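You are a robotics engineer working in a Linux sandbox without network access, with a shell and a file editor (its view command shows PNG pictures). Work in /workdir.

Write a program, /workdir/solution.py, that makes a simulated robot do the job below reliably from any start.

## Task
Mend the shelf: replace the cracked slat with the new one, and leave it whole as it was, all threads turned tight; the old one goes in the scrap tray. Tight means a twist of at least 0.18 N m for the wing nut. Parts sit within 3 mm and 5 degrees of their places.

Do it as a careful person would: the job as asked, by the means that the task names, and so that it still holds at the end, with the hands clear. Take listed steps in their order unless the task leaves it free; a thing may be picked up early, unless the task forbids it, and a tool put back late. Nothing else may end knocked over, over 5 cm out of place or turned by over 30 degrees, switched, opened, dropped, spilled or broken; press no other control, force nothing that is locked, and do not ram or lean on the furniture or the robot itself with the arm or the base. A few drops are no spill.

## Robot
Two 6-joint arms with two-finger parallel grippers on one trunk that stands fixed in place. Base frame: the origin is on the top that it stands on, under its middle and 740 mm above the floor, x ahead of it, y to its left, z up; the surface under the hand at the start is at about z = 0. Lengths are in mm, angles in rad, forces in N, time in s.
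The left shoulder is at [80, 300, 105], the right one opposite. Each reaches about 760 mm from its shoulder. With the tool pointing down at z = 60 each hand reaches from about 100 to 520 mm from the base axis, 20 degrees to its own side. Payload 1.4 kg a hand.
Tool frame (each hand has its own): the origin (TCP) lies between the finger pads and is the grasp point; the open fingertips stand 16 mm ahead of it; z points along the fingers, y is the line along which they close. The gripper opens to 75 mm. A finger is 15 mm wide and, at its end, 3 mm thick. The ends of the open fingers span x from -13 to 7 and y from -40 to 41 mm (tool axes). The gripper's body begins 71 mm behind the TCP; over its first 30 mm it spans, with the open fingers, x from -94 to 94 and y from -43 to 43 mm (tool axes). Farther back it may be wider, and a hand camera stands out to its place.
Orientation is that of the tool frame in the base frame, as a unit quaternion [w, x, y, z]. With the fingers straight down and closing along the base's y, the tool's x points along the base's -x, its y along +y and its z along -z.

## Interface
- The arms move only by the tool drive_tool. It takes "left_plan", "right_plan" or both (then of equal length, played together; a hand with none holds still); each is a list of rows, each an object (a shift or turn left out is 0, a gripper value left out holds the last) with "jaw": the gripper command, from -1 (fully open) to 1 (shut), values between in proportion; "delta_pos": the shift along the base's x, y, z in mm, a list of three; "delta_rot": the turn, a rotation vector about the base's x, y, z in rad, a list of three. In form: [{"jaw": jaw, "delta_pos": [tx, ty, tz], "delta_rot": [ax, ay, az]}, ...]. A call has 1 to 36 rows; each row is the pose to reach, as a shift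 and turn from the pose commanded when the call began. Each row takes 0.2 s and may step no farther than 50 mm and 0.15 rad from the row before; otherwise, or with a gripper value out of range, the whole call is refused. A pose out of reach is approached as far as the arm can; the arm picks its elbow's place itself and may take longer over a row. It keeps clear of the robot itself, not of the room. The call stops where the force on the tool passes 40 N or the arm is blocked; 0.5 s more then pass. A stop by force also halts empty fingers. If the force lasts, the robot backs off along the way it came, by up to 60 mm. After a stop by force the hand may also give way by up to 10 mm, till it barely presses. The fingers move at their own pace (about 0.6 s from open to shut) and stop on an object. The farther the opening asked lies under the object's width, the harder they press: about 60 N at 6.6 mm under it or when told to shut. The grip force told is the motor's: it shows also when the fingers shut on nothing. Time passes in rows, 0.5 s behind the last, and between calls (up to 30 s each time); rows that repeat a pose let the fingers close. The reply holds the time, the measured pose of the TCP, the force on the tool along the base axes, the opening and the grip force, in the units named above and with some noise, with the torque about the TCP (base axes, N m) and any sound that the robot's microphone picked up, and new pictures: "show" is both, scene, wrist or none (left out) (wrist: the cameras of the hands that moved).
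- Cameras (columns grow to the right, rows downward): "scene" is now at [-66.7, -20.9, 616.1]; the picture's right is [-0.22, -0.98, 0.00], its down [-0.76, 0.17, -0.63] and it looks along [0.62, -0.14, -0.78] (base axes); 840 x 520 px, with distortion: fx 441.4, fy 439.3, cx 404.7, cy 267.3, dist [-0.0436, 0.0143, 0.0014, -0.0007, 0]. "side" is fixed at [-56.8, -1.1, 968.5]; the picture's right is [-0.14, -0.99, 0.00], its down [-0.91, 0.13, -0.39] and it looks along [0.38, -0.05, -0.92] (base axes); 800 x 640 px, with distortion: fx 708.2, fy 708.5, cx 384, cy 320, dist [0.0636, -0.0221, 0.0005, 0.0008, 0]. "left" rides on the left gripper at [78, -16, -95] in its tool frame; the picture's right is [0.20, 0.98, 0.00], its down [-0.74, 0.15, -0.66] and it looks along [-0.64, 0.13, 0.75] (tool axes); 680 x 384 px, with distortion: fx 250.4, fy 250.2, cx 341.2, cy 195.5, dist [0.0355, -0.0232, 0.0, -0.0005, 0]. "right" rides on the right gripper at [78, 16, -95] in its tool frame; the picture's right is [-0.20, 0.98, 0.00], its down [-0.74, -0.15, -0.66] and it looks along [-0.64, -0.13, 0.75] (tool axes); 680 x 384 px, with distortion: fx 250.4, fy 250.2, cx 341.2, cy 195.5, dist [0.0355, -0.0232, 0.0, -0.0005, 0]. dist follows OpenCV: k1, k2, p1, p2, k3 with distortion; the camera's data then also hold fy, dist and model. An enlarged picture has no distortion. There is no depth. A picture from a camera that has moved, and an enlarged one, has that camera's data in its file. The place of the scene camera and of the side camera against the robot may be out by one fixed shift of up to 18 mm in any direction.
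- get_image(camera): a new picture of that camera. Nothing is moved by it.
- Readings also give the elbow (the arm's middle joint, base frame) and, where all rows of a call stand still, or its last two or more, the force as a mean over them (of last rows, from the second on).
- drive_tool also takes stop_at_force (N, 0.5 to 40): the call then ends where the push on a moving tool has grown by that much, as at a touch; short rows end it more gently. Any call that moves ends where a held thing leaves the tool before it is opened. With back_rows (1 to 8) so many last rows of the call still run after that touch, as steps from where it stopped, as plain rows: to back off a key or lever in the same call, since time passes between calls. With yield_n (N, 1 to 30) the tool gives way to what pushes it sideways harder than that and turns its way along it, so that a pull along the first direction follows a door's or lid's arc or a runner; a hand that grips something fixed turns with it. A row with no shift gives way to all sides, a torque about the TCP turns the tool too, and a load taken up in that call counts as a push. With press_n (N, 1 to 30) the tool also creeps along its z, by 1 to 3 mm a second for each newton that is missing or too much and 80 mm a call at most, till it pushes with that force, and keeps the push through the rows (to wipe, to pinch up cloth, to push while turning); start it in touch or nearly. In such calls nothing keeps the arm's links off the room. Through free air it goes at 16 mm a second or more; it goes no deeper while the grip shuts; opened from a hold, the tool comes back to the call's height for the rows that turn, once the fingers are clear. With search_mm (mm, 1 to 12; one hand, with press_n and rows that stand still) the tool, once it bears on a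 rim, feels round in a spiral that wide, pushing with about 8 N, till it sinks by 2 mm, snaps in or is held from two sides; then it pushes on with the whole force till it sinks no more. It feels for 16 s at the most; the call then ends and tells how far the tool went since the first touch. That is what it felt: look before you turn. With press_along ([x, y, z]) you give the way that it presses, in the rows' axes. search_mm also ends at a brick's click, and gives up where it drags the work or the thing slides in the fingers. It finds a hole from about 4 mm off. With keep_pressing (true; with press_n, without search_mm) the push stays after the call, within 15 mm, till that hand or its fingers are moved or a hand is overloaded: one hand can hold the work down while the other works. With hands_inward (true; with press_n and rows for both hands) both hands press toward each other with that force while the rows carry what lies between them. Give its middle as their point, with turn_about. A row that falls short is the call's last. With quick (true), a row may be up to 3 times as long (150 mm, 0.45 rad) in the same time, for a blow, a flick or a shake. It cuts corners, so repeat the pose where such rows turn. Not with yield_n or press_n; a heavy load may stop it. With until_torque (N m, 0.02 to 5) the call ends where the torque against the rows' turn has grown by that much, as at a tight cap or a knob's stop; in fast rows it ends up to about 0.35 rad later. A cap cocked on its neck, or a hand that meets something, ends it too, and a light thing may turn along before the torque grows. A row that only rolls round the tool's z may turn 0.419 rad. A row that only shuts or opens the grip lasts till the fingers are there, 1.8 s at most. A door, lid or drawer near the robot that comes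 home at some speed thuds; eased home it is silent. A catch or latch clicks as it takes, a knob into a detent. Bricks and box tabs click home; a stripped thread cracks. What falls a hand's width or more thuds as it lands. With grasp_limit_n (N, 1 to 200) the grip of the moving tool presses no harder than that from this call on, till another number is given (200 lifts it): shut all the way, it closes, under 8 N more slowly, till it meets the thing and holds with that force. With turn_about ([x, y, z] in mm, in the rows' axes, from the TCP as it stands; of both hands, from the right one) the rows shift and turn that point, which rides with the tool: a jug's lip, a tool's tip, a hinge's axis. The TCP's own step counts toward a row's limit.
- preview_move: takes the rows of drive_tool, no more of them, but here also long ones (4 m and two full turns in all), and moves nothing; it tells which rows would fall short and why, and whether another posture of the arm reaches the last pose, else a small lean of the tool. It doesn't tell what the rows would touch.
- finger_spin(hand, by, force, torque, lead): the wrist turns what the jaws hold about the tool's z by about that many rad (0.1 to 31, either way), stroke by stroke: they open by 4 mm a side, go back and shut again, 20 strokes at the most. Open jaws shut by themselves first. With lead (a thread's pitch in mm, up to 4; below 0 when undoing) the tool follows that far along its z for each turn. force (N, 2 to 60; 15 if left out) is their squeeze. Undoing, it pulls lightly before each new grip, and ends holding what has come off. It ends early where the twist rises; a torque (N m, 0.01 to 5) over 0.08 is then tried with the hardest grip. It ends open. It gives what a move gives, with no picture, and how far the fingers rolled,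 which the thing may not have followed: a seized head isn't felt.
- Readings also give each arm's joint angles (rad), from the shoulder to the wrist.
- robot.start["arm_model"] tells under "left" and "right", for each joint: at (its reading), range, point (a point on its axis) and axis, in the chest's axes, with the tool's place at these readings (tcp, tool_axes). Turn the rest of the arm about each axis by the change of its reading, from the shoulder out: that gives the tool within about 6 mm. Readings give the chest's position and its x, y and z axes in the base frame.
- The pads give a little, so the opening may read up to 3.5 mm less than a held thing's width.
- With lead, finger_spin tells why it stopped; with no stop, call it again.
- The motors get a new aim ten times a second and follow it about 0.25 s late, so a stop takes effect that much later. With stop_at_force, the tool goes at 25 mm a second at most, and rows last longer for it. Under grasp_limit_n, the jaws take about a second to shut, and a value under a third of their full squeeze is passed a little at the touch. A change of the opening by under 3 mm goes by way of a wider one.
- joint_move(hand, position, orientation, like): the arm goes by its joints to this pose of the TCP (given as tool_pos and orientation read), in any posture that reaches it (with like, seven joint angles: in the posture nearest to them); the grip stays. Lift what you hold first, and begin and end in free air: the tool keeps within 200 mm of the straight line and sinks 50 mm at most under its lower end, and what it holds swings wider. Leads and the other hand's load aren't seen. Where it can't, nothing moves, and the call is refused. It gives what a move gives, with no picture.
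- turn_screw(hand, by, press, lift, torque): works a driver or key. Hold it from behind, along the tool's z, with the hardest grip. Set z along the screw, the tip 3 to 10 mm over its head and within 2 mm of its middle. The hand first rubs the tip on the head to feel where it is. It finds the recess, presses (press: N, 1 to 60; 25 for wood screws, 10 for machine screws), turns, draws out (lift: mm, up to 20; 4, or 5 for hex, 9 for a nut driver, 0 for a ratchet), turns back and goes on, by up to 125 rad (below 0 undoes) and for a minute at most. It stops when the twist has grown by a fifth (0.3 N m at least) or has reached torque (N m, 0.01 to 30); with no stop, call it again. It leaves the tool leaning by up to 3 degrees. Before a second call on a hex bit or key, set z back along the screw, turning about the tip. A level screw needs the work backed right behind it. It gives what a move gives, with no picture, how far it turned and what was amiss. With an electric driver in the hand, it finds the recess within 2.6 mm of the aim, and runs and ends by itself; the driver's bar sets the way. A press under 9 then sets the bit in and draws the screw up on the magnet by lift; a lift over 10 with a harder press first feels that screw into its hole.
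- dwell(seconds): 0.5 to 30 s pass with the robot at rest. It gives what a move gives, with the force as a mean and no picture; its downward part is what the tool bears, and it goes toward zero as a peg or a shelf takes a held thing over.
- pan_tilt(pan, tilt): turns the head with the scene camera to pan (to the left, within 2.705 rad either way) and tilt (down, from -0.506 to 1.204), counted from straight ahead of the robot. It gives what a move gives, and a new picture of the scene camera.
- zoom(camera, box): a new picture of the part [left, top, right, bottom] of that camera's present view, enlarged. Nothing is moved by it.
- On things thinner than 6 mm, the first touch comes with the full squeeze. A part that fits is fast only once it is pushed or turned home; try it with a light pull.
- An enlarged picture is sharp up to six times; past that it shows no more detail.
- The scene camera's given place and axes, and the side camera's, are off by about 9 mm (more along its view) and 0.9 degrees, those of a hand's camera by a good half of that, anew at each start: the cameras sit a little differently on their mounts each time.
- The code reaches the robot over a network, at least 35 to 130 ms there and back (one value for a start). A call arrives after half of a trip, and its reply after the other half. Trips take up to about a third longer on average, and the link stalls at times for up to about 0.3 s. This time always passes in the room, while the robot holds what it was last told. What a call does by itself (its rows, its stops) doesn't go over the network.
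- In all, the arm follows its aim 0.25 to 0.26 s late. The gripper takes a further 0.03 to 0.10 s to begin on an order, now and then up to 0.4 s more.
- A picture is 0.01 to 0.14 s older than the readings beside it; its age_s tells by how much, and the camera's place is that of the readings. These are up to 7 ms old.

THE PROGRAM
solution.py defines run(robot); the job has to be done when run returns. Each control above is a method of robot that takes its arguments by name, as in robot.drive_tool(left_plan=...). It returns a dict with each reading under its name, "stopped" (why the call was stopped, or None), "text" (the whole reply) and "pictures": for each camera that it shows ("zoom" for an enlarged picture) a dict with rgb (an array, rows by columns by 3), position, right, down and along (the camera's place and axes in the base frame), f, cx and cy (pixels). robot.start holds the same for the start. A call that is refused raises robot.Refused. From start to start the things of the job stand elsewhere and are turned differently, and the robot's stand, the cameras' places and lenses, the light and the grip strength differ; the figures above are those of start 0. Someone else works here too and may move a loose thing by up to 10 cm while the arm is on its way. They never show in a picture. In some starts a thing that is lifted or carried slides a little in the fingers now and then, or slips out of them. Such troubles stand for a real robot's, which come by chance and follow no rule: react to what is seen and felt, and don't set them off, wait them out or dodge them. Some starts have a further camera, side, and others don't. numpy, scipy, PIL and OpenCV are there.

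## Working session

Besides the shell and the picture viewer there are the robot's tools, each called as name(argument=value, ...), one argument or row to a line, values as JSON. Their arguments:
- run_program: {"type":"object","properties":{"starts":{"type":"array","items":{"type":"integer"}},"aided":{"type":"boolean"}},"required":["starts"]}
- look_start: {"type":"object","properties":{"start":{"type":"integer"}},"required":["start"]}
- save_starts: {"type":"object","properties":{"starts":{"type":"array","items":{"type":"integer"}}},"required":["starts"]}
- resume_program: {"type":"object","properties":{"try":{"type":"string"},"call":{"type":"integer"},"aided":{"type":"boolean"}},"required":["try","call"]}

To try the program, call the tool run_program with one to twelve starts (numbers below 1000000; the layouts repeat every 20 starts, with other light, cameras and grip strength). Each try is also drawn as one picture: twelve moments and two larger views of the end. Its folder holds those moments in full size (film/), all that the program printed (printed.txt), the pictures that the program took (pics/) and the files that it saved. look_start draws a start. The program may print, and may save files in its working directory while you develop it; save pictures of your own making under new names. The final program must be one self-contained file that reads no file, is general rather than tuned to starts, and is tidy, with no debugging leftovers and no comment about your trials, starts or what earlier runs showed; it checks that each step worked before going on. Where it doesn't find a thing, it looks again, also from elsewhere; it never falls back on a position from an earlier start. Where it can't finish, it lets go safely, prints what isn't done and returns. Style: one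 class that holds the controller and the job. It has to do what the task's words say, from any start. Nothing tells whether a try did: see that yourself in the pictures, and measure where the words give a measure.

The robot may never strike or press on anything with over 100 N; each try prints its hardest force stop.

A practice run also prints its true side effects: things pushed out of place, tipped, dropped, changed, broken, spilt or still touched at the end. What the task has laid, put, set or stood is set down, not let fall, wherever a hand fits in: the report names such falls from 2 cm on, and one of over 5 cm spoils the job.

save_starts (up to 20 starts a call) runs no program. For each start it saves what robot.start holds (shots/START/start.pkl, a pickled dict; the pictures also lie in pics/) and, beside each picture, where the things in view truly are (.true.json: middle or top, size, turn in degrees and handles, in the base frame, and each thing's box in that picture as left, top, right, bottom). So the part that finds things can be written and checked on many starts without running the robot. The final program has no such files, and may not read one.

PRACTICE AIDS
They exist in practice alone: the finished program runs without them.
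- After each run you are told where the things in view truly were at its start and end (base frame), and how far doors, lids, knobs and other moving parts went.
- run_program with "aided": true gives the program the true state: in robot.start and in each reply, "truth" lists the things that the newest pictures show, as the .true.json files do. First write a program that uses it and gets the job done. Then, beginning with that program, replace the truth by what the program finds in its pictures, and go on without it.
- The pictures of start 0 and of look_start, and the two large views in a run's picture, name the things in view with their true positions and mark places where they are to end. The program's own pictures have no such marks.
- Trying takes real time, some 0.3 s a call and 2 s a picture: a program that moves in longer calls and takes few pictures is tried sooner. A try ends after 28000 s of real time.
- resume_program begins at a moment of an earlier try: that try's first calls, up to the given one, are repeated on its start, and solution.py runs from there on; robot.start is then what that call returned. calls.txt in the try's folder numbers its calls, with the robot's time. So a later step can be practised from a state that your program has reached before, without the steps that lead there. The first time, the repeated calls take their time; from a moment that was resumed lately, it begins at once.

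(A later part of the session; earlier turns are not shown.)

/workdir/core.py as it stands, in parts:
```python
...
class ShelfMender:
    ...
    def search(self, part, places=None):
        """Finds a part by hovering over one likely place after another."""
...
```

run_program(
  starts=[0,1,2,3,4,5,7,9,11,12,13,17],
  aided=true,
)

```text
start 0: the program ran to its end; ended at 1358 s after 490 calls; force stops 0; side effects: none; picture: runs/020_start0/film.png
truly, at the start (base frame, mm): slat middle [328.0, 2.0, 26.0], turned -90.0 degrees; slat middle [328.0, -64.0, 26.0], turned -90.0 degrees; slat middle [286.0, -353.0, 6.0], turned 105.0 degrees; slat middle [328.0, -196.0, 26.0], turned -90.0 degrees; holding batten middle [234.0, -97.0, 39.0], turned -90.0 degrees; spacer collar middle [234.0, -97.0, 50.0], turned -90.0 degrees; holding batten middle [422.0, -97.0, 39.0], turned -90.0 degrees; spacer collar middle [422.0, -97.0, 50.0], turned -90.0 degrees; wing nut middle [234.0, -97.0, 64.0], turned -90.0 degrees; wing nut middle [422.0, -97.0, 64.0], turned -90.0 degrees; cracked slat middle [328.0, -130.0, 26.0], turned -90.0 degrees; scrap top [333.0, 283.0, 4.0], turned -90.0 degrees; scrap tray middle [333.0, 283.0, 18.0], turned -90.0 degrees; shelf frame middle [328.0, -97.0, 32.0], turned -90.0 degrees; leaflet middle [585.0, -69.0, 133.0], turned -92.0 degrees
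truly, at the end (base frame, mm): slat middle [327.0, 2.0, 26.0], turned -90.0 degrees; slat middle [327.0, -64.0, 26.0], turned -90.0 degrees; slat middle [286.0, -353.0, 6.0], turned 105.0 degrees; slat middle [327.0, -196.0, 26.0], turned -90.0 degrees; holding batten middle [233.0, -97.0, 39.0], turned -90.0 degrees; spacer collar middle [233.0, -97.0, 50.0], turned -90.0 degrees; holding batten middle [403.0, -98.0, 46.0], turned -90.0 degrees; spacer collar middle [495.0, -124.0, 4.0], turned -169.0 degrees; wing nut middle [233.0, -97.0, 64.0], turned -90.0 degrees; wing nut middle [477.0, -74.0, 8.0], turned 30.0 degrees; cracked slat middle [327.0, -130.0, 26.0], turned -90.0 degrees; scrap top [333.0, 283.0, 4.0], turned -90.0 degrees; scrap tray middle [333.0, 283.0, 18.0], turned -90.0 degrees; shelf frame middle [327.0, -97.0, 32.0], turned -90.0 degrees
Looking again: the wing nut is not where it was.
Looking again: the wing nut is not where it was.
Looking again: the wing nut is not where it was.
Looking again: the wing nut is not where it was.
Looking again: the wing nut is not where it was.
Looking again: the wing nut is not where it was.
Looking again: the wing nut is not where it was.
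Looking again: the wing nut is not where it was.
Looking again: the fingers missed the collar.
Looking again: the collar is not where it was.
Looking again: the collar is not where it was.
Looking again: the collar is not where it was.
Looking again: the collar is not where it was.
Looking again: the collar is not where it was.
Looking again: the fingers missed the collar.
Looking again: the fingers missed the collar.
Looking again: the batten is not where it was.
Looking again: the batten is not where it was.
Looking again: the batten is not where it was.
enough

start 1: the program ran to its end; ended at 1356 s after 531 calls; force stops 2, the hardest at 40 N; side effects: none; picture: runs/020_start1/film.png
truly, at the start (base frame, mm): slat middle [328.0, 102.0, 26.0], turned -90.0 degrees; slat middle [328.0, 36.0, 26.0], turned -90.0 degrees; slat middle [349.0, -345.0, 6.0], turned 162.0 degrees; slat middle [328.0, -96.0, 26.0], turned -90.0 degrees; holding batten middle [234.0, 3.0, 39.0], turned -90.0 degrees; spacer collar middle [234.0, 3.0, 50.0], turned -90.0 degrees; holding batten middle [422.0, 3.0, 39.0], turned -90.0 degrees; spacer collar middle [422.0, 3.0, 50.0], turned -90.0 degrees; wing nut middle [234.0, 3.0, 64.0], turned -90.0 degrees; wing nut middle [422.0, 3.0, 64.0], turned -90.0 degrees; cracked slat middle [328.0, -30.0, 26.0], turned -90.0 degrees; scrap top [333.0, 383.0, 4.0], turned -90.0 degrees; scrap tray middle [333.0, 383.0, 18.0], turned -90.0 degrees; shelf frame middle [328.0, 3.0, 32.0], turned -90.0 degrees; leaflet middle [584.0, -6.0, 133.0], turned -90.0 degrees
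truly, at the end (base frame, mm): 
Looking again: the wing nut is not where it was.
Looking again: the wing nut is not where it was.
Looking again: the wing nut is not where it was.
Looking again: the wing nut is not where it was.
Looking again: the wing nut is not where it was.
Looking again: the wing nut is not where it was.
Looking again: the wing nut needs another grip.
Looking again: the wing nut is not where it was.
Looking again: the collar is not where it was.
Looking again: the collar is not where it was.
Looking again: the collar is not where it was.
Looking again: the collar is not where it was.
Looking again: the collar is not where it was.
Looking again: the collar is not where it was.
Looking again: the collar sticks.
Looking again: the collar is not where it was.
Looking again: the batten is not where it was.
Looking again: the fingers missed the batten.
Looking again: the batten is not where it was.
enough

start 2: the program ran to its end; ended at 1432 s after 520 calls; force stops 0; side effects: none; picture: runs/020_start2/film.png
truly, at the start (base frame, mm): slat middle [378.0, -48.0, 26.0], turned -90.0 degrees; slat middle [378.0, -114.0, 26.0], turned -90.0 degrees; slat middle [196.0, -429.0, 6.0], turned 102.0 degrees; slat middle [378.0, -246.0, 26.0], turned -90.0 degrees; holding batten middle [284.0, -147.0, 39.0], turned -90.0 degrees; spacer collar middle [284.0, -147.0, 50.0], turned -90.0 degrees; holding batten middle [472.0, -147.0, 39.0], turned -90.0 degrees; spacer collar middle [472.0, -147.0, 50.0], turned -90.0 degrees; wing nut middle [284.0, -147.0, 64.0], turned -90.0 degrees; wing nut middle [472.0, -147.0, 64.0], turned -90.0 degrees; cracked slat middle [378.0, -180.0, 26.0], turned -90.0 degrees; scrap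 top [383.0, 233.0, 4.0], turned -90.0 degrees; scrap tray middle [383.0, 233.0, 18.0], turned -90.0 degrees; shelf frame middle [378.0, -147.0, 32.0], turned -90.0 degrees; leaflet middle [629.0, -156.0, 133.0], turned -95.0 degrees
truly, at the end (base frame, mm): slat middle [378.0, -49.0, 26.0], turned -90.0 degrees; slat middle [378.0, -115.0, 26.0], turned -90.0 degrees; slat middle [196.0, -429.0, 6.0], turned 102.0 degrees; slat middle [377.0, -247.0, 26.0], turned -90.0 degrees; holding batten middle [284.0, -147.0, 39.0], turned -90.0 degrees; spacer collar middle [284.0, -147.0, 50.0], turned -90.0 degrees; holding batten middle [454.0, -147.0, 46.0], turned -90.0 degrees; spacer collar middle [501.0, -153.0, 25.0], turned -4.0 degrees; wing nut middle [284.0, -147.0, 64.0], turned -90.0 degrees; wing nut middle [520.0, -149.0, 8.0], turned -94.0 degrees; cracked slat middle [378.0, -181.0, 26.0], turned -90.0 degrees; scrap top [383.0, 233.0, 4.0], turned -90.0 degrees; scrap tray middle [383.0, 233.0, 18.0], turned -90.0 degrees; shelf frame middle [378.0, -148.0, 32.0], turned -90.0 degrees
Looking again: the batten is not where it was.
Looking again: the batten is not where it was.
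Looking again: the batten is not where it was.
Looking again: the batten is not where it was.
enough

start 3: the program ran to its end; ended at 1764 s after 648 calls; force stops 0; side effects: none; picture: runs/020_start3/film.png
truly, at the start (base frame, mm): slat middle [378.0, 52.0, 26.0], turned -90.0 degrees; slat middle [378.0, -14.0, 26.0], turned -90.0 degrees; slat middle [384.0, -401.0, 6.0], turned 37.0 degrees; slat middle [378.0, -146.0, 26.0], turned -90.0 degrees; holding batten middle [284.0, -47.0, 39.0], turned -90.0 degrees; spacer collar middle [284.0, -47.0, 50.0], turned -90.0 degrees; holding batten middle [472.0, -47.0, 39.0], turned -90.0 degrees; spacer collar middle [472.0, -47.0, 50.0], turned -90.0 degrees; wing nut middle [284.0, -47.0, 64.0], turned -90.0 degrees; wing nut middle [472.0, -47.0, 64.0], turned -90.0 degrees; cracked slat middle [378.0, -80.0, 26.0], turned -90.0 degrees; scrap top [383.0, 333.0, 4.0], turned -90.0 degrees; scrap tray middle [383.0, 333.0, 18.0], turned -90.0 degrees; shelf frame middle [378.0, -47.0, 32.0], turned -90.0 degrees; leaflet middle [624.0, -71.0, 133.0], turned -87.0 degrees
truly, at the end (base frame, mm): slat middle [379.0, 52.0, 26.0], turned -90.0 degrees; slat middle [379.0, -14.0, 26.0], turned -90.0 degrees; slat middle [384.0, -401.0, 6.0], turned 37.0 degrees; slat middle [379.0, -146.0, 26.0], turned -90.0 degrees; holding batten middle [285.0, -47.0, 39.0], turned -90.0 degrees; spacer collar middle [285.0, -47.0, 50.0], turned -90.0 degrees; holding batten middle [505.0, -48.0, 25.0], turned -90.0 degrees; spacer collar middle [522.0, -17.0, 11.0], turned -87.0 degrees; wing nut middle [285.0, -47.0, 64.0], turned -90.0 degrees; wing nut middle [520.0, -49.0, 9.0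], turned -109.0 degrees; cracked slat middle [379.0, -80.0, 26.0], turned -90.0 degrees; scrap top [383.0, 333.0, 4.0], turned -90.0 degrees; scrap tray middle [383.0, 333.0, 18.0], turned -90.0 degrees; shelf frame middle [379.0, -47.0, 32.0], turned -90.0 degrees; leaflet middle [625.0, -72.0, 133.0], turned -87.0 degrees
Looking again: the fingers missed the batten.
Looking again: the batten needs another grip.
Looking again: the batten is not where it was.
Looking again: the batten is not where it was.
Looking again: the batten is not where it was.
Looking again: the fingers missed the batten.
Looking again: the batten is not where it was.
Looking again: the batten needs another grip.
Looking again: the batten needs another grip.
enough

start 4: the program crashed; ended at 1285 s after 437 calls; force stops 0; side effects: none; picture: runs/020_start4/film.png
truly, at the start (base frame, mm): slat middle [378.0, 252.0, 26.0], turned -90.0 degrees; slat middle [378.0, 186.0, 26.0], turned -90.0 degrees; slat middle [182.0, -104.0, 6.0], turned -126.0 degrees; slat middle [378.0, 54.0, 26.0], turned -90.0 degrees; holding batten middle [284.0, 153.0, 39.0], turned -90.0 degrees; spacer collar middle [284.0, 153.0, 50.0], turned -90.0 degrees; holding batten middle [472.0, 153.0, 39.0], turned -90.0 degrees; spacer collar middle [472.0, 153.0, 50.0], turned -90.0 degrees; wing nut middle [284.0, 153.0, 64.0], turned -90.0 degrees; wing nut middle [472.0, 153.0, 64.0], turned -90.0 degrees; cracked slat middle [378.0, 120.0, 26.0], turned -90.0 degrees; scrap top [383.0, 533.0, 4.0], turned -90.0 degrees; shelf frame middle [378.0, 153.0, 32.0], turned -90.0 degrees; leaflet middle [624.0, 176.0, 133.0], turned -84.0 degrees; scrap tray middle [383.0, 533.0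, 18.0], turned -90.0 degrees
truly, at the end (base frame, mm): 
Looking again: the collar is not where it was.
Looking again: the collar is not where it was.
Looking again: the collar is not where it was.
Looking again: the collar is not where it was.
Looking again: the fingers missed the collar.
Looking again: the batten is not where it was.
Looking again: the batten is not where it was.
Looking again: the batten is not where it was.
Traceback (most recent call last):
  File "solution.py", line 1997, in run
    try: m.mend()
         ~~~~~~^^
  File "solution.py", line 1745, in mend
    steps[done][1]()
    ~~~~~~~~~~~~~~^^
  File "solution.py", line 1990, in take_apart
    self.trial(collar, self.rng.uniform(18, 28))
    ~~~~~~~~~~^^^^^^^^^^^^^^^^^^^^^^^^^^^^^^^^^^
  File "solution.py", line 1961, in trial
    self.pick(part, self.plan_return(part, part.pose))
    ~~~~~~~~~^^^^^^^^^^^^^^^^^^^^^^^^^^^^^^^^^^^^^^^^^
  File "solution.py", line 1817, in f
    r = getattr(ShelfMender, name)(self, *a, **k)
  File "solution.py", line 1271, in pick
    arm = plan.arm
          ^^^^^^^^
AttributeError: 'NoneType' object has no attribute 'arm'

start 5: the program ran to its end; ended at 1405 s after 482 calls; force stops 0; side effects: none; picture: runs/020_start5/film.png
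truly, at the start (base frame, mm): slat middle [378.0, -48.0, 26.0], turned -90.0 degrees; slat middle [378.0, -114.0, 26.0], turned -90.0 degrees; slat middle [469.0, -493.0, 6.0], turned 158.0 degrees; slat middle [378.0, -246.0, 26.0], turned -90.0 degrees; holding batten middle [284.0, -147.0, 39.0], turned -90.0 degrees; spacer collar middle [284.0, -147.0, 50.0], turned -90.0 degrees; holding batten middle [472.0, -147.0, 39.0], turned -90.0 degrees; spacer collar middle [472.0, -147.0, 50.0], turned -90.0 degrees; wing nut middle [284.0, -147.0, 64.0], turned -90.0 degrees; wing nut middle [472.0, -147.0, 64.0], turned -90.0 degrees; cracked slat middle [378.0, -180.0, 26.0], turned -90.0 degrees; scrap top [383.0, 233.0, 4.0], turned -90.0 degrees; scrap tray middle [383.0, 233.0, 18.0], turned -90.0 degrees; shelf frame middle [378.0, -147.0, 32.0], turned -90.0 degrees; leaflet middle [628.0, -90.0, 133.0], turned -86.0 degrees
truly, at the end (base frame, mm): slat middle [379.0, -48.0, 26.0], turned -90.0 degrees; slat middle [379.0, -114.0, 26.0], turned -90.0 degrees; slat middle [469.0, -493.0, 6.0], turned 158.0 degrees; slat middle [378.0, -246.0, 26.0], turned -90.0 degrees; holding batten middle [285.0, -147.0, 39.0], turned -90.0 degrees; spacer collar middle [284.0, -147.0, 50.0], turned -90.0 degrees; holding batten middle [453.0, -149.0, 46.0], turned -90.0 degrees; spacer collar middle [521.0, -137.0, 4.0], turned -82.0 degrees; wing nut middle [285.0, -147.0, 64.0], turned -90.0 degrees; wing nut middle [513.0, -194.0, 11.0], turned 113.0 degrees; cracked slat middle [378.0, -180.0, 26.0], turned -90.0 degrees; scrap top [382.0, 245.0, 4.0], turned -89.0 degrees; scrap tray middle [382.0, 245.0, 18.0], turned -89.0 degrees; shelf frame middle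 [379.0, -147.0, 32.0], turned -90.0 degrees; leaflet middle [636.0, -88.0, 133.0], turned -87.0 degrees
Looking again: the collar is not where it was.
Looking again: the collar is not where it was.
Looking again: the collar is not where it was.
Looking again: the collar is not where it was.
Looking again: the collar is not where it was.
Looking again: the collar is not where it was.
Looking again: the collar is not where it was.
Looking again: the collar is not where it was.
Looking again: the batten is not where it was.
Looking again: the batten is not where it was.
Looking again: the batten is not where it was.
Looking again: the batten is not where it was.
Looking again: the fingers missed the batten.
enough

start 7: the program ran to its end; ended at 1671 s after 632 calls; force stops 0; side effects: none; picture: runs/020_start7/film.png
truly, at the start (base frame, mm): slat middle [378.0, 52.0, 26.0], turned -90.0 degrees; slat middle [378.0, -14.0, 26.0], turned -90.0 degrees; slat middle [430.0, -363.0, 6.0], turned 1.0 degrees; slat middle [378.0, -146.0, 26.0], turned -90.0 degrees; holding batten middle [284.0, -47.0, 39.0], turned -90.0 degrees; spacer collar middle [284.0, -47.0, 50.0], turned -90.0 degrees; holding batten middle [472.0, -47.0, 39.0], turned -90.0 degrees; spacer collar middle [472.0, -47.0, 50.0], turned -90.0 degrees; wing nut middle [284.0, -47.0, 64.0], turned -90.0 degrees; wing nut middle [472.0, -47.0, 64.0], turned -90.0 degrees; cracked slat middle [378.0, -80.0, 26.0], turned -90.0 degrees; scrap top [383.0, 333.0, 4.0], turned -90.0 degrees; scrap tray middle [383.0, 333.0, 18.0], turned -90.0 degrees; shelf frame middle [378.0, -47.0, 32.0], turned -90.0 degrees; leaflet middle [631.0, -44.0, 133.0], turned -88.0 degrees
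truly, at the end (base frame, mm): slat middle [377.0, 52.0, 26.0], turned -90.0 degrees; slat middle [377.0, -14.0, 26.0], turned -90.0 degrees; slat middle [430.0, -363.0, 6.0], turned 1.0 degrees; slat middle [377.0, -146.0, 26.0], turned -90.0 degrees; holding batten middle [283.0, -47.0, 39.0], turned -90.0 degrees; spacer collar middle [283.0, -47.0, 50.0], turned -90.0 degrees; holding batten middle [513.0, -44.0, 18.0], turned -92.0 degrees; spacer collar middle [536.0, -137.0, 4.0], turned 116.0 degrees; wing nut middle [283.0, -47.0, 64.0], turned -90.0 degrees; wing nut middle [533.0, -76.0, 11.0], turned 79.0 degrees; cracked slat middle [377.0, -80.0, 26.0], turned -90.0 degrees; scrap top [383.0, 333.0, 4.0], turned -90.0 degrees; leaflet middle [641.0, -43.0, 133.0], turned -87.0 degrees; shelf frame middle [377.0, -47.0, 32.0], turned -90.0 degrees; scrap tray middle [383.0, 333.0, 18.0], turned -90.0 degrees
Looking again: the batten is not where it was.
Looking again: the batten needs another grip.
Looking again: the batten sticks.
Looking again: the batten is not where it was.
Looking again: the batten is not where it was.
Looking again: the batten is not where it was.
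Looking again: the batten is not where it was.
enough

start 9: the program ran to its end; ended at 1481 s after 521 calls; force stops 0; side effects: none; picture: runs/020_start9/film.png
truly, at the start (base frame, mm): slat middle [378.0, 52.0, 26.0], turned -90.0 degrees; slat middle [378.0, -14.0, 26.0], turned -90.0 degrees; slat middle [302.0, -313.0, 6.0], turned 45.0 degrees; slat middle [378.0, -146.0, 26.0], turned -90.0 degrees; holding batten middle [284.0, -47.0, 39.0], turned -90.0 degrees; spacer collar middle [284.0, -47.0, 50.0], turned -90.0 degrees; holding batten middle [472.0, -47.0, 39.0], turned -90.0 degrees; spacer collar middle [472.0, -47.0, 50.0], turned -90.0 degrees; wing nut middle [284.0, -47.0, 64.0], turned -90.0 degrees; wing nut middle [472.0, -47.0, 64.0], turned -90.0 degrees; cracked slat middle [378.0, -80.0, 26.0], turned -90.0 degrees; scrap top [383.0, 333.0, 4.0], turned -90.0 degrees; scrap tray middle [383.0, 333.0, 18.0], turned -90.0 degrees; shelf frame middle [378.0, -47.0, 32.0], turned -90.0 degrees; leaflet middle [633.0, -14.0, 133.0], turned -89.0 degrees
truly, at the end (base frame, mm): slat middle [378.0, 52.0, 26.0], turned -90.0 degrees; slat middle [378.0, -14.0, 26.0], turned -90.0 degrees; slat middle [302.0, -313.0, 6.0], turned 45.0 degrees; slat middle [378.0, -146.0, 26.0], turned -90.0 degrees; holding batten middle [284.0, -47.0, 39.0], turned -90.0 degrees; spacer collar middle [284.0, -47.0, 50.0], turned -90.0 degrees; holding batten middle [440.0, -422.0, 7.0], turned 90.0 degrees; spacer collar middle [520.0, -66.0, 4.0], turned -35.0 degrees; wing nut middle [284.0, -47.0, 64.0], turned -90.0 degrees; wing nut middle [526.0, 10.0, 9.0], turned 35.0 degrees; cracked slat middle [378.0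, -80.0, 26.0], turned -90.0 degrees; scrap top [383.0, 333.0, 4.0], turned -90.0 degrees; scrap tray middle [383.0, 333.0, 18.0], turned -90.0 degrees; shelf frame middle [378.0, -47.0, 32.0], turned -90.0 degrees; leaflet middle [652.0, -14.0, 133.0], turned -90.0 degrees
Looking again: the batten is not where it was.
Looking again: the batten is not where it was.
Looking again: the batten is not where it was.
Looking again: the batten is not where it was.
enough

start 11: the program ran to its end; ended at 1606 s after 615 calls; force stops 0; side effects: none; picture: runs/020_start11/film.png
truly, at the start (base frame, mm): slat middle [378.0, 102.0, 26.0], turned -90.0 degrees; slat middle [378.0, 36.0, 26.0], turned -90.0 degrees; slat middle [389.0, -287.0, 6.0], turned -111.0 degrees; slat middle [378.0, -96.0, 26.0], turned -90.0 degrees; holding batten middle [284.0, 3.0, 39.0], turned -90.0 degrees; spacer collar middle [284.0, 3.0, 50.0], turned -90.0 degrees; holding batten middle [472.0, 3.0, 39.0], turned -90.0 degrees; spacer collar middle [472.0, 3.0, 50.0], turned -90.0 degrees; wing nut middle [284.0, 3.0, 64.0], turned -90.0 degrees; wing nut middle [472.0, 3.0, 64.0], turned -90.0 degrees; cracked slat middle [378.0, -30.0, 26.0], turned -90.0 degrees; scrap top [383.0, 383.0, 4.0], turned -90.0 degrees; scrap tray middle [383.0, 383.0, 18.0], turned -90.0 degrees; shelf frame middle [378.0, 3.0, 32.0], turned -90.0 degrees; leaflet middle [628.0, -30.0, 133.0], turned -85.0 degrees
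truly, at the end (base frame, mm): slat middle [377.0, 102.0, 26.0], turned -90.0 degrees; slat middle [378.0, 36.0, 26.0], turned -90.0 degrees; slat middle [389.0, -287.0, 6.0], turned -111.0 degrees; slat middle [378.0, -96.0, 26.0], turned -90.0 degrees; holding batten middle [284.0, 3.0, 39.0], turned -90.0 degrees; spacer collar middle [284.0, 3.0, 50.0], turned -90.0 degrees; holding batten middle [520.0, 5.0, 14.0], turned -91.0 degrees; spacer collar middle [542.0, -32.0, 4.0], turned 114.0 degrees; wing nut middle [284.0, 3.0, 64.0], turned -90.0 degrees; wing nut middle [537.0, 3.0, 7.0], turned -89.0 degrees; cracked slat middle [378.0, -30.0, 26.0], turned -90.0 degrees; scrap top [383.0, 383.0, 4.0], turned -90.0 degrees; scrap tray middle [383.0, 383.0, 18.0], turned -90.0 degrees; shelf frame middle [378.0, 3.0, 32.0], turned -90.0 degrees; leaflet middle [650.0, -32.0, 133.0], turned -89.0 degrees
Looking again: the batten is not where it was.
Looking again: the batten is not where it was.
Looking again: the fingers missed the batten.
Looking again: the batten is not where it was.
enough

start 12: the program ran to its end; ended at 1124 s after 403 calls; force stops 0; side effects: none; picture: runs/020_start12/film.png
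truly, at the start (base frame, mm): slat middle [378.0, 52.0, 26.0], turned -90.0 degrees; slat middle [378.0, -14.0, 26.0], turned -90.0 degrees; slat middle [229.0, -392.0, 6.0], turned -172.0 degrees; slat middle [378.0, -146.0, 26.0], turned -90.0 degrees; holding batten middle [284.0, -47.0, 39.0], turned -90.0 degrees; spacer collar middle [284.0, -47.0, 50.0], turned -90.0 degrees; holding batten middle [472.0, -47.0, 39.0], turned -90.0 degrees; spacer collar middle [472.0, -47.0, 50.0], turned -90.0 degrees; wing nut middle [284.0, -47.0, 64.0], turned -90.0 degrees; wing nut middle [472.0, -47.0, 64.0], turned -90.0 degrees; cracked slat middle [378.0, -80.0, 26.0], turned -90.0 degrees; scrap top [383.0, 333.0, 4.0], turned -90.0 degrees; scrap tray middle [383.0, 333.0, 18.0], turned -90.0 degrees; shelf frame middle [378.0, -47.0, 32.0], turned -90.0 degrees; leaflet middle [634.0, -15.0, 133.0], turned -94.0 degrees
truly, at the end (base frame, mm): slat middle [377.0, 76.0, 38.0], turned -90.0 degrees; slat middle [377.0, 10.0, 35.0], turned -90.0 degrees; slat middle [229.0, -392.0, 6.0], turned -172.0 degrees; slat middle [377.0, -122.0, 29.0], turned -90.0 degrees; holding batten middle [283.0, -24.0, 46.0], turned -90.0 degrees; spacer collar middle [283.0, -24.0, 57.0], turned -90.0 degrees; holding batten middle [526.0, -42.0, 14.0], turned -86.0 degrees; spacer collar middle [541.0, -48.0, 8.0], turned -71.0 degrees; wing nut middle [283.0, -25.0, 72.0], turned -90.0 degrees; wing nut middle [541.0, -16.0, 9.0], turned 88.0 degrees; cracked slat middle [377.0, -56.0, 32.0], turned -90.0 degrees; scrap top [383.0, 333.0, 4.0], turned -90.0 degrees; scrap tray middle [383.0, 333.0, 18.0], turned -90.0 degrees; shelf frame middle [377.0, -23.0, 39.0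], turned -90.0 degrees; leaflet middle [648.0, -15.0, 133.0], turned -92.0 degrees
Looking again: the wing nut is not where it was.
Looking again: the fingers missed the batten.
Looking again: the batten is not where it was.
Looking again: the fingers missed the batten.
Looking again: the batten is not where it was.
Looking again: the batten sticks.
enough

start 13: the program ran to its end; ended at 1511 s after 561 calls; force stops 0; side effects: none; picture: runs/020_start13/film.png
truly, at the start (base frame, mm): slat middle [378.0, 52.0, 26.0], turned -90.0 degrees; slat middle [378.0, -14.0, 26.0], turned -90.0 degrees; slat middle [260.0, -314.0, 6.0], turned 104.0 degrees; slat middle [378.0, -146.0, 26.0], turned -90.0 degrees; holding batten middle [284.0, -47.0, 39.0], turned -90.0 degrees; spacer collar middle [284.0, -47.0, 50.0], turned -90.0 degrees; holding batten middle [472.0, -47.0, 39.0], turned -90.0 degrees; spacer collar middle [472.0, -47.0, 50.0], turned -90.0 degrees; wing nut middle [284.0, -47.0, 64.0], turned -90.0 degrees; wing nut middle [472.0, -47.0, 64.0], turned -90.0 degrees; cracked slat middle [378.0, -80.0, 26.0], turned -90.0 degrees; scrap top [383.0, 333.0, 4.0], turned -90.0 degrees; scrap tray middle [383.0, 333.0, 18.0], turned -90.0 degrees; shelf frame middle [378.0, -47.0, 32.0], turned -90.0 degrees; leaflet middle [629.0, -65.0, 133.0], turned -90.0 degrees
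truly, at the end (base frame, mm): slat middle [378.0, 51.0, 26.0], turned -90.0 degrees; slat middle [378.0, -15.0, 26.0], turned -90.0 degrees; slat middle [260.0, -314.0, 6.0], turned 104.0 degrees; slat middle [378.0, -147.0, 26.0], turned -90.0 degrees; holding batten middle [284.0, -48.0, 39.0], turned -90.0 degrees; spacer collar middle [284.0, -48.0, 50.0], turned -90.0 degrees; holding batten middle [455.0, -49.0, 46.0], turned -90.0 degrees; spacer collar middle [521.0, 3.0, 4.0], turned -69.0 degrees; wing nut middle [284.0, -48.0, 64.0], turned -90.0 degrees; wing nut middle [523.0, -40.0, 7.0], turned 116.0 degrees; cracked slat middle [378.0, -81.0, 26.0], turned -90.0 degrees; scrap top [383.0, 333.0, 4.0], turned -90.0 degrees; scrap tray middle [383.0, 333.0, 18.0], turned -90.0 degrees; shelf frame middle [378.0, -48.0, 32.0], turned -90.0 degrees
Looking again: the collar is not where it was.
Looking again: the collar is not where it was.
Looking again: the collar is not where it was.
Looking again: the collar is not where it was.
Looking again: the collar is not where it was.
Looking again: the collar is not where it was.
Looking again: the batten is not where it was.
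Looking again: the batten is not where it was.
Looking again: the batten is not where it was.
enough

start 17: the program ran to its end; ended at 1427 s after 592 calls; force stops 0; side effects: none; picture: runs/020_start17/film.png
truly, at the start (base frame, mm): slat middle [378.0, 52.0, 26.0], turned -90.0 degrees; slat middle [378.0, -14.0, 26.0], turned -90.0 degrees; slat middle [374.0, -403.0, 6.0], turned 141.0 degrees; slat middle [378.0, -146.0, 26.0], turned -90.0 degrees; holding batten middle [284.0, -47.0, 39.0], turned -90.0 degrees; spacer collar middle [284.0, -47.0, 50.0], turned -90.0 degrees; holding batten middle [472.0, -47.0, 39.0], turned -90.0 degrees; spacer collar middle [472.0, -47.0, 50.0], turned -90.0 degrees; wing nut middle [284.0, -47.0, 64.0], turned -90.0 degrees; wing nut middle [472.0, -47.0, 64.0], turned -90.0 degrees; cracked slat middle [378.0, -80.0, 26.0], turned -90.0 degrees; scrap top [383.0, 333.0, 4.0], turned -90.0 degrees; scrap tray middle [383.0, 333.0, 18.0], turned -90.0 degrees; shelf frame middle [378.0, -47.0, 32.0], turned -90.0 degrees; leaflet middle [636.0, -80.0, 133.0], turned -94.0 degrees
truly, at the end (base frame, mm): slat middle [377.0, 52.0, 26.0], turned -90.0 degrees; slat middle [377.0, -14.0, 26.0], turned -90.0 degrees; slat middle [374.0, -403.0, 6.0], turned 141.0 degrees; slat middle [377.0, -146.0, 26.0], turned -90.0 degrees; holding batten middle [283.0, -47.0, 39.0], turned -90.0 degrees; spacer collar middle [283.0, -47.0, 50.0], turned -90.0 degrees; holding batten middle [521.0, -47.0, 19.0], turned -90.0 degrees; spacer collar middle [522.0, -121.0, 4.0], turned 84.0 degrees; wing nut middle [283.0, -47.0, 64.0], turned -90.0 degrees; wing nut middle [535.0, -27.0, 9.0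], turned -92.0 degrees; cracked slat middle [377.0, -80.0, 26.0], turned -90.0 degrees; scrap top [383.0, 333.0, 4.0], turned -90.0 degrees; scrap tray middle [383.0, 333.0, 18.0], turned -90.0 degrees; shelf frame middle [377.0, -47.0, 32.0], turned -90.0 degrees; leaflet middle [653.0, -78.0, 133.0], turned -90.0 degrees
Looking again: the batten sticks.
enough
```

```bash
cd /workdir; cp dev/final_v019.py solution.py; for d in runs/020_start*; do echo == $d; grep -h "DROP\|LANDED\|RECOVERED\|LOST" $d/log.txt | sed -e 's/  */ /g' -e 's/\(DROP [a-z ]*[-0-9]*\)\..*/\1/' -e 's/!! //' -e 's/the wing nut\|the collar\|the batten//' | cut -c1-130 | grep -v "DROP wing\|DROP coll"; done
```

```text
== runs/020_start0
144 467s LANDED wing nut [142.9 28.0 6.3 y-40.1 t87.4] true [147. 19. -8.] y122 t83
231 673s LOST wing nut  cannot be laid aside [141.0 30.6 5.5 y-38.0 t89.3] true [146. 19. -7.] y123 t88
280 759s LANDED collar [149.0 0.8 4.4 y-31.5 t0.8] true [147. 1. -2.] y11 t19
394 1012s LOST collar [152.2 -3.7 1.4 y32.3 t1.9] true [167. -27. 0.] y-79 t0
410 1047s DROP batten -9
418 1071s LANDED batten [72.5 2.0 61.6 y4.1 t12.6] true [75. -1. 32.] y0 t90
488 1352s LOST batten [15.2 325.3 -0.2 y89.6 t0.0] true [75. -1. 32.] y0 t90
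== runs/020_start1
166 438s LANDED wing nut [153.9 -41.6 9.0 y-146.3 t89.8] true [145. -44. -6.] y195 t90
274 706s LOST wing nut  cannot be laid aside [155.8 -42.6 5.7 y-146.3 t88.9] true [145. -44. -6.] y195 t90
314 779s LANDED collar [144.4 -4.3 -0.8 y7.4 t2.1] true [144. -4. 0.] y-33 t180
420 995s LOST collar  cannot be laid aside [142.5 -15.6 0.4 y15.0 t2.2] true [141. -15. 0.] y-43 t180
436 1032s DROP batten -8
469 1150s LANDED batten [74.2 -3.9 65.9 y3.9 t11.5] true [75. 1. 32.] y1 t90
518 1332s LOST batten [-191.0 0.1 12.4 y-0.3 t0.4] true [-191. 0. 10.] y0 t180
== runs/020_start11
307 826s LOST wing nut [115.2 0.6 71.2 y-0.1 t0.5] true [143. 1. -3.] y12 t150
482 1180s LOST collar [109.3 -0.6 68.7 y-0.1 t0.8] true [144. -33. -5.] y170 t90
500 1222s DROP batten -9
506 1239s LANDED batten [54.1 -1.2 32.9 y0.1 t0.5] true [53. -1. 32.] y0 t180
527 1299s RECOVERED batten [-189.9 -0.1 2.5 y-0.1 t0.5] true 
540 1329s DROP batten 5
555 1380s LANDED batten [138.4 -0.4 11.6 y0.1 t13.5] true [136. 1. 10.] y0 t50
613 1597s LOST batten  lies where it cannot be gripped [151.1 -9.4 0.0 y-1.0 t0.0] true [142. 2. 0.] y-1 t90
== runs/020_start12
204 530s LANDED wing nut [150.8 28.2 14.1 y161.1 t124.6] true [144. 31. -6.] y162 t120
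214 560s LOST wing nut  lies where it cannot be gripped [154.1 27.9 10.8 y160.9 t123.8] true [144. 31. -6.] y162 t120
264 657s LANDED collar [153.7 0.2 10.4 y160.1 t89.5] true [149. 2. -5.] y-20 t90
264 657s LOST collar  lies where it cannot be gripped [153.7 0.2 10.4 y160.1 t89.5] true [149. 2. -5.] y-20 t90
281 702s DROP batten -5
287 720s LANDED batten [61.6 0.4 33.0 y0.2 t0.9] true [62. 1. 32.] y0 t180
308 775s RECOVERED batten [-188.8 0.7 1.4 y-0.0 t0.7] true [-187. 1. 0.] y0 t180
321 805s DROP batten 7
333 844s LANDED batten [142.2 1.4 16.6 y-0.2 t28.2] true [141. 2. 6.] y0 t32
401 1112s LOST batten [143.0 -17.5 14.0 y7.8 t35.6] true [148. 5. 0.] y4 t38
== runs/020_start13
296 797s LOST wing nut [108.1 1.6 69.6 y0.4 t0.2] true [144. 6. -5.] y206 t131
363 941s LANDED collar [142.7 50.8 -0.4 y2.1 t1.6] true [143. 50. 0.] y21 t180
466 1167s LOST collar [143.6 49.9 -0.2 y11.1 t1.5] true [143. 50. 0.] y21 t180
487 1223s DROP batten -7
534 1403s LANDED batten [73.7 -0.9 53.6 y1.6 t35.3] true [77. -2. 32.] y0 t90
559 1506s LOST batten [83.0 -6.5 36.7 y0.9 t30.2] true [77. -2. 32.] y0 t90
== runs/020_start17
307 826s LOST wing nut [111.6 -0.2 69.2 y0.1 t0.5] true [151. 21. -6.] y-11 t90
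501 1163s LOST collar [108.9 -0.0 71.4 y-0.1 t0.7] true [143. -73. 0.] y174 t0
520 1219s DROP batten -11
526 1235s LANDED batten [53.3 -2.5 32.9 y0.0 t1.1] true [53. -2. 32.] y0 t180
546 1286s RECOVERED batten [-189.0 -0.3 1.5 y-0.2 t0.4] true [-187. 0. 0.] y0 t180
559 1317s DROP batten 6
572 1361s LANDED batten [138.4 -1.0 13.1 y0.7 t8.9] true [140. 0. 10.] y0 t9
590 1418s LOST batten  lies where it cannot be gripped [154.4 -6.4 0.0 y0.1 t0.0] true [143. 0. 10.] y0 t8
== runs/020_start2
223 717s LOST wing nut [112.3 -1.7 71.8 y0.1 t0.2] true [141. -2. -6.] y-3 t90
415 1074s LOST collar [102.9 -0.1 74.2 y0.1 t0.2] true [123. -6. 9.] y86 t90
430 1114s DROP batten -7
455 1201s LANDED batten [9.8 322.3 -0.1 y-90.1 t0.0] true [76. 0. 32.] y0 t90
518 1425s LOST batten [18.1 328.8 -0.0 y-89.6 t0.0] true [76. 0. 32.] y0 t90
== runs/020_start3
275 793s LOST wing nut [106.3 -0.1 70.5 y0.1 t0.8] true [141. -1. -4.] y-18 t148
459 1132s LOST collar [115.5 0.7 70.6 y-0.2 t2.4] true [137. 27. -5.] y-4 t90
476 1180s DROP batten -7
518 1342s LANDED batten [82.8 10.3 38.4 y-0.3 t31.0] true [77. -3. 32.] y0 t90
554 1441s RECOVERED batten [-189.0 -24.7 1.4 y-0.2 t0.1] true [-187. -25. 0.] y0 t180
566 1468s DROP batten 7
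578 1508s LANDED batten [139.4 -5.0 10.3 y-0.9 t13.9] true [128. -1. 14.] y1 t23
646 1756s LOST batten  cannot be laid aside [127.8 -2.2 14.9 y-0.4 t6.5] true [127. -1. 14.] y0 t19
== runs/020_start4
216 669s LOST wing nut [111.0 -0.6 69.7 y-0.2 t0.4] true [143. 8. -4.] y-16 t142
247 737s LANDED collar [145.6 -34.4 -0.9 y2.5 t1.3] true [144. -36. 0.] y227 t180
346 948s RECOVERED collar [-265.0 -130.1 1.4 y-90.2 t0.8] true 
359 979s DROP batten -6
405 1157s LANDED batten [75.6 -4.9 63.4 y-2.4 t11.0] true 
435 1280s LOST batten [83.0 -27.8 36.4 y0.1 t32.1] true 
== runs/020_start5
222 723s LOST wing nut [107.8 0.2 71.3 y0.1 t0.3] true [135. -47. -9.] y203 t74
262 810s LANDED collar [142.5 10.8 -0.0 y-0.5 t0.5] true [143. 10. 0.] y8 t180
383 1058s LOST collar  cannot be laid aside [143.2 10.0 -0.8 y4.1 t2.2] true [143. 10. 0.] y8 t180
400 1101s DROP batten -10
417 1163s LANDED batten [17.5 324.8 -0.0 y-90.3 t0.0] true [75. -2. 32.] y0 t90
480 1397s LOST batten [25.6 338.5 0.4 y-89.9 t0.1] true [75. -2. 32.] y0 t90
== runs/020_start7
283 797s LOST wing nut [103.7 -0.6 69.0 y-0.1 t0.6] true [150. -4. -4.] y-17 t148
471 1143s LOST collar [107.3 -0.6 73.8 y0.3 t0.3] true [146. -92. -5.] y218 t90
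488 1195s DROP batten -5
513 1283s LANDED batten [61.8 -0.6 32.6 y0.5 t1.0] true [61. 0. 32.] y0 t180
533 1333s RECOVERED batten [-189.0 -0.1 1.4 y0.1 t0.3] true [-187. 0. 0.] y0 t180
545 1360s DROP batten 5
557 1399s LANDED batten [141.2 5.9 0.0 y-0.6 t0.0] true [131. 2. 8.] y-1 t24
630 1665s LOST batten [129.2 -1.0 11.4 y-0.4 t8.0] true [135. 3. 0.] y-2 t37
== runs/020_start9
290 832s LOST wing nut [111.3 -0.7 69.8 y0.2 t0.3] true [139. 54. -8.] y127 t78
331 914s LANDED collar [142.1 -19.2 -0.4 y-2.1 t1.0] true [142. -19. 0.] y55 t180
331 914s LOST collar  lies where it cannot be gripped [142.1 -19.2 -0.4 y-2.1 t1.0] true [142. -19. 0.] y55 t180
347 955s DROP batten -5
353 972s LANDED batten [60.8 -1.0 32.7 y-0.5 t0.8] true [60. 0. 32.] y0 t180
376 1032s RECOVERED batten [-188.1 0.4 1.6 y0.1 t0.8] true [-186. 1. 0.] y0 t180
389 1063s DROP batten 8
401 1104s LANDED batten [144.7 -1.1 13.3 y-1.5 t6.9] true [145. -2. 0.] y-1 t7
433 1198s RECOVERED batten [-161.6 1.4 1.5 y-0.5 t0.5] true [-160. 2. 0.] y0 t0
446 1228s DROP batten 4
460 1274s LANDED batten [152.5 0.1 13.0 y0.2 t4.3] true [152. -1. 0.] y0 t175
521 1481s RECOVERED batten [60.5 -376.9 0.8 y-179.7 t0.6] true [ 62. -375. 0.] y180 t180
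```

```bash
cd /workdir; python3 - <<'E'
import glob,re
n=0
for f in sorted(glob.glob('runs/0*_start*/log.txt')):
    if f[5:8] in('016','020'): continue
    L=open(f).read().split('\n')
    if any('DROP' in l for l in L): continue
    n+=1
    for i,l in enumerate(L):
        if 'SETBACK' in l and 'slipped' in l:
            g=[x for x in L[:i] if '< grasp' in x]
            if not g: continue
            g=g[-1]; row=[re.search(r'row (\d+)',x) for x in L[i-2:i]]; row=[r.group(1) for r in row if r]
            land=[x for x in L[i:i+40] if 'true [' in x and ('choose' in x or 'fit' in x)]
            t=lambda x:int(x.split()[1].rstrip('s'))
            print(f[5:-8],l.split('SETBACK in ')[1].split(' slipped')[0],'row',row,'dt',t(l)-t(g),'from',re.search(r'\[(\S+ \S+ \S+)',g).group(1),'to',re.sub(' +',' ',land[0].split('true')[1]) if land else '')
print(n)
E
```

```text
008_start0 hoist the batten row [] dt 5 from -94.1 0.4 32.4 to  [-94. 0. 32.] y0 t0
008_start0 hoist the slat row ['9'] dt 6 from 6.5 -32.7 19.1 to  [ 0. -33. 20.] y180 t0
008_start1 hoist the batten row [] dt 5 from 94.2 0.3 32.3 to  [94. 0. 32.] y0 t0
008_start12 hoist the slat row ['12'] dt 7 from -149.0 -345.9 -0.8 to  [-152. -344. 0.] y-79 t0
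008_start2 ease the batten row [] dt 3 from 93.7 -0.1 32.1 to  [93. 0. 32.] y0 t0
008_start3 hoist the wing nut row [] dt 5 from -47.3 35.4 32.1 to  [-28. 6. -6.] y247 t124
012_start26 carry the wing nut row ['34'] dt 19 from 94.3 -0.1 61.8 to  [ -9. -272. 12.] y39 t0
013_start53 twist the wing nut row ['8'] dt 2 from 93.7 0.6 61.6 to  [93. 0. 69.] y96 t1
014_start41 carry the cracked slat row ['1'] dt 8 from 0.5 -32.8 19.8 to  [ -8. -28. 31.] y-1 t0
015_start66 carry the batten row ['10'] dt 9 from -164.0 49.6 1.6 to  [-183. 4. 0.] y9 t180
015_start73 hoist the batten row ['7'] dt 6 from -93.8 -0.5 32.3 to  [-94. 0. 32.] y0 t0
015_start99 ease the cracked slat row ['12'] dt 2 from 0.0 -33.1 19.9 to  [ 0. -33. 20.] y0 t0
015_start99 hoist the batten row ['7'] dt 6 from -240.1 100.7 1.2 to  [-238. 97. 0.] y-1 t0
017_start101 carry the batten row ['1'] dt 7 from -94.4 -0.9 32.3 to  [-94. 0. 32.] y0 t0
017_start104 carry the collar row ['19'] dt 9 from -93.5 0.4 46.0 to  [-149. 249. 0.] y-42 t0
018_start116 hoist the cracked slat row ['9'] dt 6 from 0.2 -33.3 19.9 to  [ -2. -33. 20.] y0 t3
018_start128 hoist the slat row ['9'] dt 6 from -194.1 -242.9 -0.2 to  [-197. -243. 0.] y7 t0
89
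```

```bash
cd /workdir; f(){ dev/L 020_start$1 $2 $3 | grep "fit v\|choose.*True\|SETBACK\|grasp\|lifts" | sed -e 's/  */ /g' -e 's/guess \[[^]]*\]//' -e 's/batten//' -e 's/!! SETBACK in pick the//' | cut -d' ' -f1,3- | cut -c1-130; }; echo 12; f 12 321 401; echo 11; f 11 540 613; echo 17; f 17 559 590; echo 7; f 7 545 600
```

```text
12
321 fit v117  True 0.86/111 [102.8 0.7 79.8 y-0.1 t0.4] true [103. 2. 78.] y0 t179
333 choose v121  True 0.68/111 0.68/111 0.31/76  [142.2 1.4 16.6 y-0.2 t28.2] true [141. 2. 6.] y0 t32
336 fit v122  True 0.84/66 [143.1 0.4 16.6 y-0.2 t28.2] true [141. 2. 6.] y0 t32
341 fit v123  True 0.61/50 0.68/55 [142.3 0.2 16.5 y0.1 t28.3] true [141. 2. 6.] y0 t32
345 !! SETBACK in grasp the fingers missed the  (gap 0.1)
351 choose v124  True 0.65/37 0.64/41 0.64/68  [125.0 -9.5 12.7 y2.0 t4.1] true [148. 0. 0.] y3 t42
354 fit v125  False 0.48/51 0.18/14 0.10/10 [125.0 -9.5 12.7 y2.0 t4.1] true [148. 0. 0.] y3 t42
354   is not where it was (gap 34.2)
359 choose v126  True 0.90/119 0.88/116 0.75/48  [140.1 -13.0 16.8 y5.8 t30.0] true [148. 0. 0.] y3 t42
362 fit v127  True 0.45/32 0.81/64 [145.4 -9.0 14.9 y4.1 t30.2] true [148. 0. 0.] y3 t42
367 fit v128  True 0.19/16 0.58/35 [139.3 -13.1 14.2 y5.0 t30.2] true [148. 0. 0.] y3 t42
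371 !! SETBACK in grasp the fingers missed the  (gap 0.0)
376 choose v129  True 0.78/111 0.78/111 0.78/101  [147.2 -19.1 16.3 y5.0 t31.3] true [149. 0. 0.] y4 t41
379 fit v130  False 0.36/29 0.36/33 0.35/28 [147.2 -19.1 16.3 y5.0 t31.3] true [149. 0. 0.] y4 t41
379   is not where it was (gap 34.6)
383 choose v131  True 0.89/99 0.85/102 0.84/104  [145.2 -28.1 13.7 y5.9 t31.6] true [149. 0. 0.] y4 t41
386 fit v132  True 0.61/59 0.92/84 [145.6 -28.1 13.6 y3.6 t31.6] true [149. 0. 0.] y4 t41
390 fit v133  True 0.43/39 0.70/72 [144.8 -10.6 12.0 y4.2 t31.3] true [149. 0. 0.] y4 t40
394 < grasp None [144.8 -10.6 12.0 y4.2 t31.3] true [149. 3. 0.] y4 t38 gap 27.1 F [ 0. -0.9 3.1] Tz 0.00
396 < lifts False [142.4 -8.7 11.6 y4.1 t30.7] true [148. 4. 0.] y3 t37 gap 27.1 F [-0.9 -0.3 3.2] Tz -0.01
396   sticks (gap 27.1)
401 choose v134  True 0.80/95 0.74/101 0.71/97  [143.0 -17.5 14.0 y7.8 t35.6] true [148. 5. 0.] y4 t38
11
540 fit v302  True 0.82/93 [99.4 1.2 80.5 y0.2 t0.6] true [98. 2. 78.] y0 t179
555 choose v307  True 0.70/26 0.69/44 0.67/44  [138.4 -0.4 11.6 y0.1 t13.5] true [136. 1. 10.] y0 t50
558 fit v308  True 0.55/60 0.64/69 [134.7 -0.3 11.5 y-0.5 t13.5] true [137. 1. 10.] y0 t47
563 fit v309  False 0.02/5 0.26/20 [134.7 -0.3 11.5 y-0.5 t13.5] true [141. 2. 5.] y-1 t39
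563   is not where it was (gap 42.8)
571 choose v311  True 0.73/51 0.71/47 0.63/39  [141.4 -5.0 11.3 y-0.1 t14.5] true [141. 2. 5.] y-1 t39
576 fit v312  True 0.48/50 0.50/53 [140.8 -5.0 11.4 y-1.8 t14.5] true [141. 2. 5.] y-1 t39
580 fit v313  False 0.25/22 0.30/22 [140.8 -5.0 11.4 y-1.8 t14.5] true [141. 2. 5.] y-1 t39
580   is not where it was (gap 43.0)
585 choose v314  True 0.71/50 0.70/48 0.65/40  [141.7 6.5 11.5 y-1.2 t14.4] true [141. 2. 5.] y-1 t39
588 fit v315  True 0.54/56 0.60/66 [139.8 6.1 11.6 y-0.9 t14.4] true [141. 2. 5.] y-1 t39
592 fit v316  True 0.45/48 0.43/46 [139.8 6.2 11.7 y-0.8 t14.4] true [141. 2. 5.] y-1 t39
594 !! SETBACK in grasp the fingers missed the  (gap 13.4)
602 choose v318  True 0.91/138 0.90/135 0.89/134  [139.9 2.0 6.0 y-2.0 t42.5] true [142. 2. 0.] y-1 t90
605 fit v319  True 0.56/32 0.55/31 0.54/31 [137.1 2.0 5.9 y-1.6 t42.5] true [142. 2. 0.] y-1 t90
609 fit v320  False 0.43/19 0.37/17 0.36/18 [137.1 2.0 5.9 y-1.6 t42.5] true [142. 2. 0.] y-1 t90
609   is not where it was (gap 42.9)
613 choose v321  True 0.83/56 0.66/39 0.65/33  [151.1 -9.4 0.0 y-1.0 t0.0] true [142. 2. 0.] y-1 t90
613 !! SETBACK in plan_rescue the  lies where it cannot be gripped (gap 75.0)
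17
559 fit v319  True 0.82/88 [101.1 -2.4 76.4 y-0.1 t0.8] true [101. -3. 73.] y0 t179
565 choose v320  True 0.69/27 0.68/27 0.60/30  [23.9 78.9 38.5 y-84.8 t4.1] true [-93. 0. 32.] y0 t0
570 choose v322  True 0.75/81 0.74/82 0.72/77  [137.2 -0.2 12.0 y0.5 t10.3] true [140. 0. 10.] y0 t9
572 choose v323  True 0.79/111 0.69/110 0.69/109  [138.4 -1.0 13.1 y0.7 t8.9] true [140. 0. 10.] y0 t9
575 fit v324  True 0.56/52 0.56/52 [139.2 -0.1 13.1 y0.2 t8.9] true [140. 0. 10.] y0 t9
579 fit v325  True 0.60/50 0.60/50 [138.8 0.0 13.1 y0.1 t8.9] true [140. 0. 10.] y0 t9
583 < grasp None [138.8 0.0 13.1 y0.1 t8.9] true [142. 0. 10.] y0 t7 gap 28.1 F [-5.5 -1.1 2.4] Tz 0.03
585 < lifts False [142.8 0.9 13.3 y0.1 t1.5] true [143. 0. 10.] y0 t7 gap 28.0 F [3. 0.4 3.1] Tz -0.02
585   sticks (gap 28.0)
590 choose v326  True 0.69/77 0.68/79 0.65/71  [154.4 -6.4 0.0 y0.1 t0.0] true [143. 0. 10.] y0 t8
590 !! SETBACK in plan_rescue the  lies where it cannot be gripped (gap 74.7)
7
545 fit v304  True 0.82/85 [99.3 -0.2 78.0 y-0.1 t0.7] true [99. 0. 76.] y0 t179
557 choose v308  True 0.15/21 0.60/42 0.59/40  [141.2 5.9 0.0 y-0.6 t0.0] true [131. 2. 8.] y-1 t24
560 fit v309  False 0.39/66 0.08/12 0.07/11 [141.2 5.9 0.0 y-0.6 t0.0] true [131. 2. 8.] y-1 t24
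560   is not where it was (gap 34.6)
565 choose v310  True 0.75/51 0.72/50 0.69/47  [135.1 -2.2 7.5 y-1.8 t26.1] true [131. 2. 8.] y-1 t24
568 fit v311  True 0.56/41 0.55/40 0.55/41 [131.6 47.0 6.7 y-1.3 t26.1] true [131. 2. 8.] y-1 t24
568   needs another grip (gap 42.4)
572 choose v312  True 0.77/91 0.77/67 0.77/67  [130.6 4.5 9.1 y-0.3 t19.5] true [131. 2. 8.] y-1 t24
575 fit v313  True 0.40/71 0.55/81 [128.6 1.3 9.2 y-0.4 t19.5] true [131. 2. 8.] y-1 t24
578 fit v314  True 0.42/94 0.42/98 [128.5 1.3 9.3 y-0.3 t19.5] true [131. 2. 8.] y-1 t24
582 < grasp None [128.5 1.3 9.3 y-0.3 t19.5] true [134. 3. 14.] y0 t3 gap 27.7 F [0. 0.4 2.5] Tz 0.00
584 < lifts False [130.6 1.3 8.4 y-0.1 t1.0] true [131. 3. 14.] y0 t2 gap 27.6 F [ 4.3 -0.2 3.7] Tz -0.01
584   sticks (gap 27.6)
588 choose v315  True 0.73/63 0.72/42 0.71/62  [130.1 -0.2 10.3 y-1.7 t11.3] true [135. 3. 0.] y-2 t42
592 fit v316  True 0.51/36 0.54/38 [134.5 0.7 10.3 y-1.1 t11.3] true [135. 3. 0.] y-2 t42
597 fit v317  False 0.19/14 0.23/21 [134.5 0.7 10.3 y-1.1 t11.3] true [135. 3. 0.] y-2 t41
597   is not where it was (gap 36.2)
```

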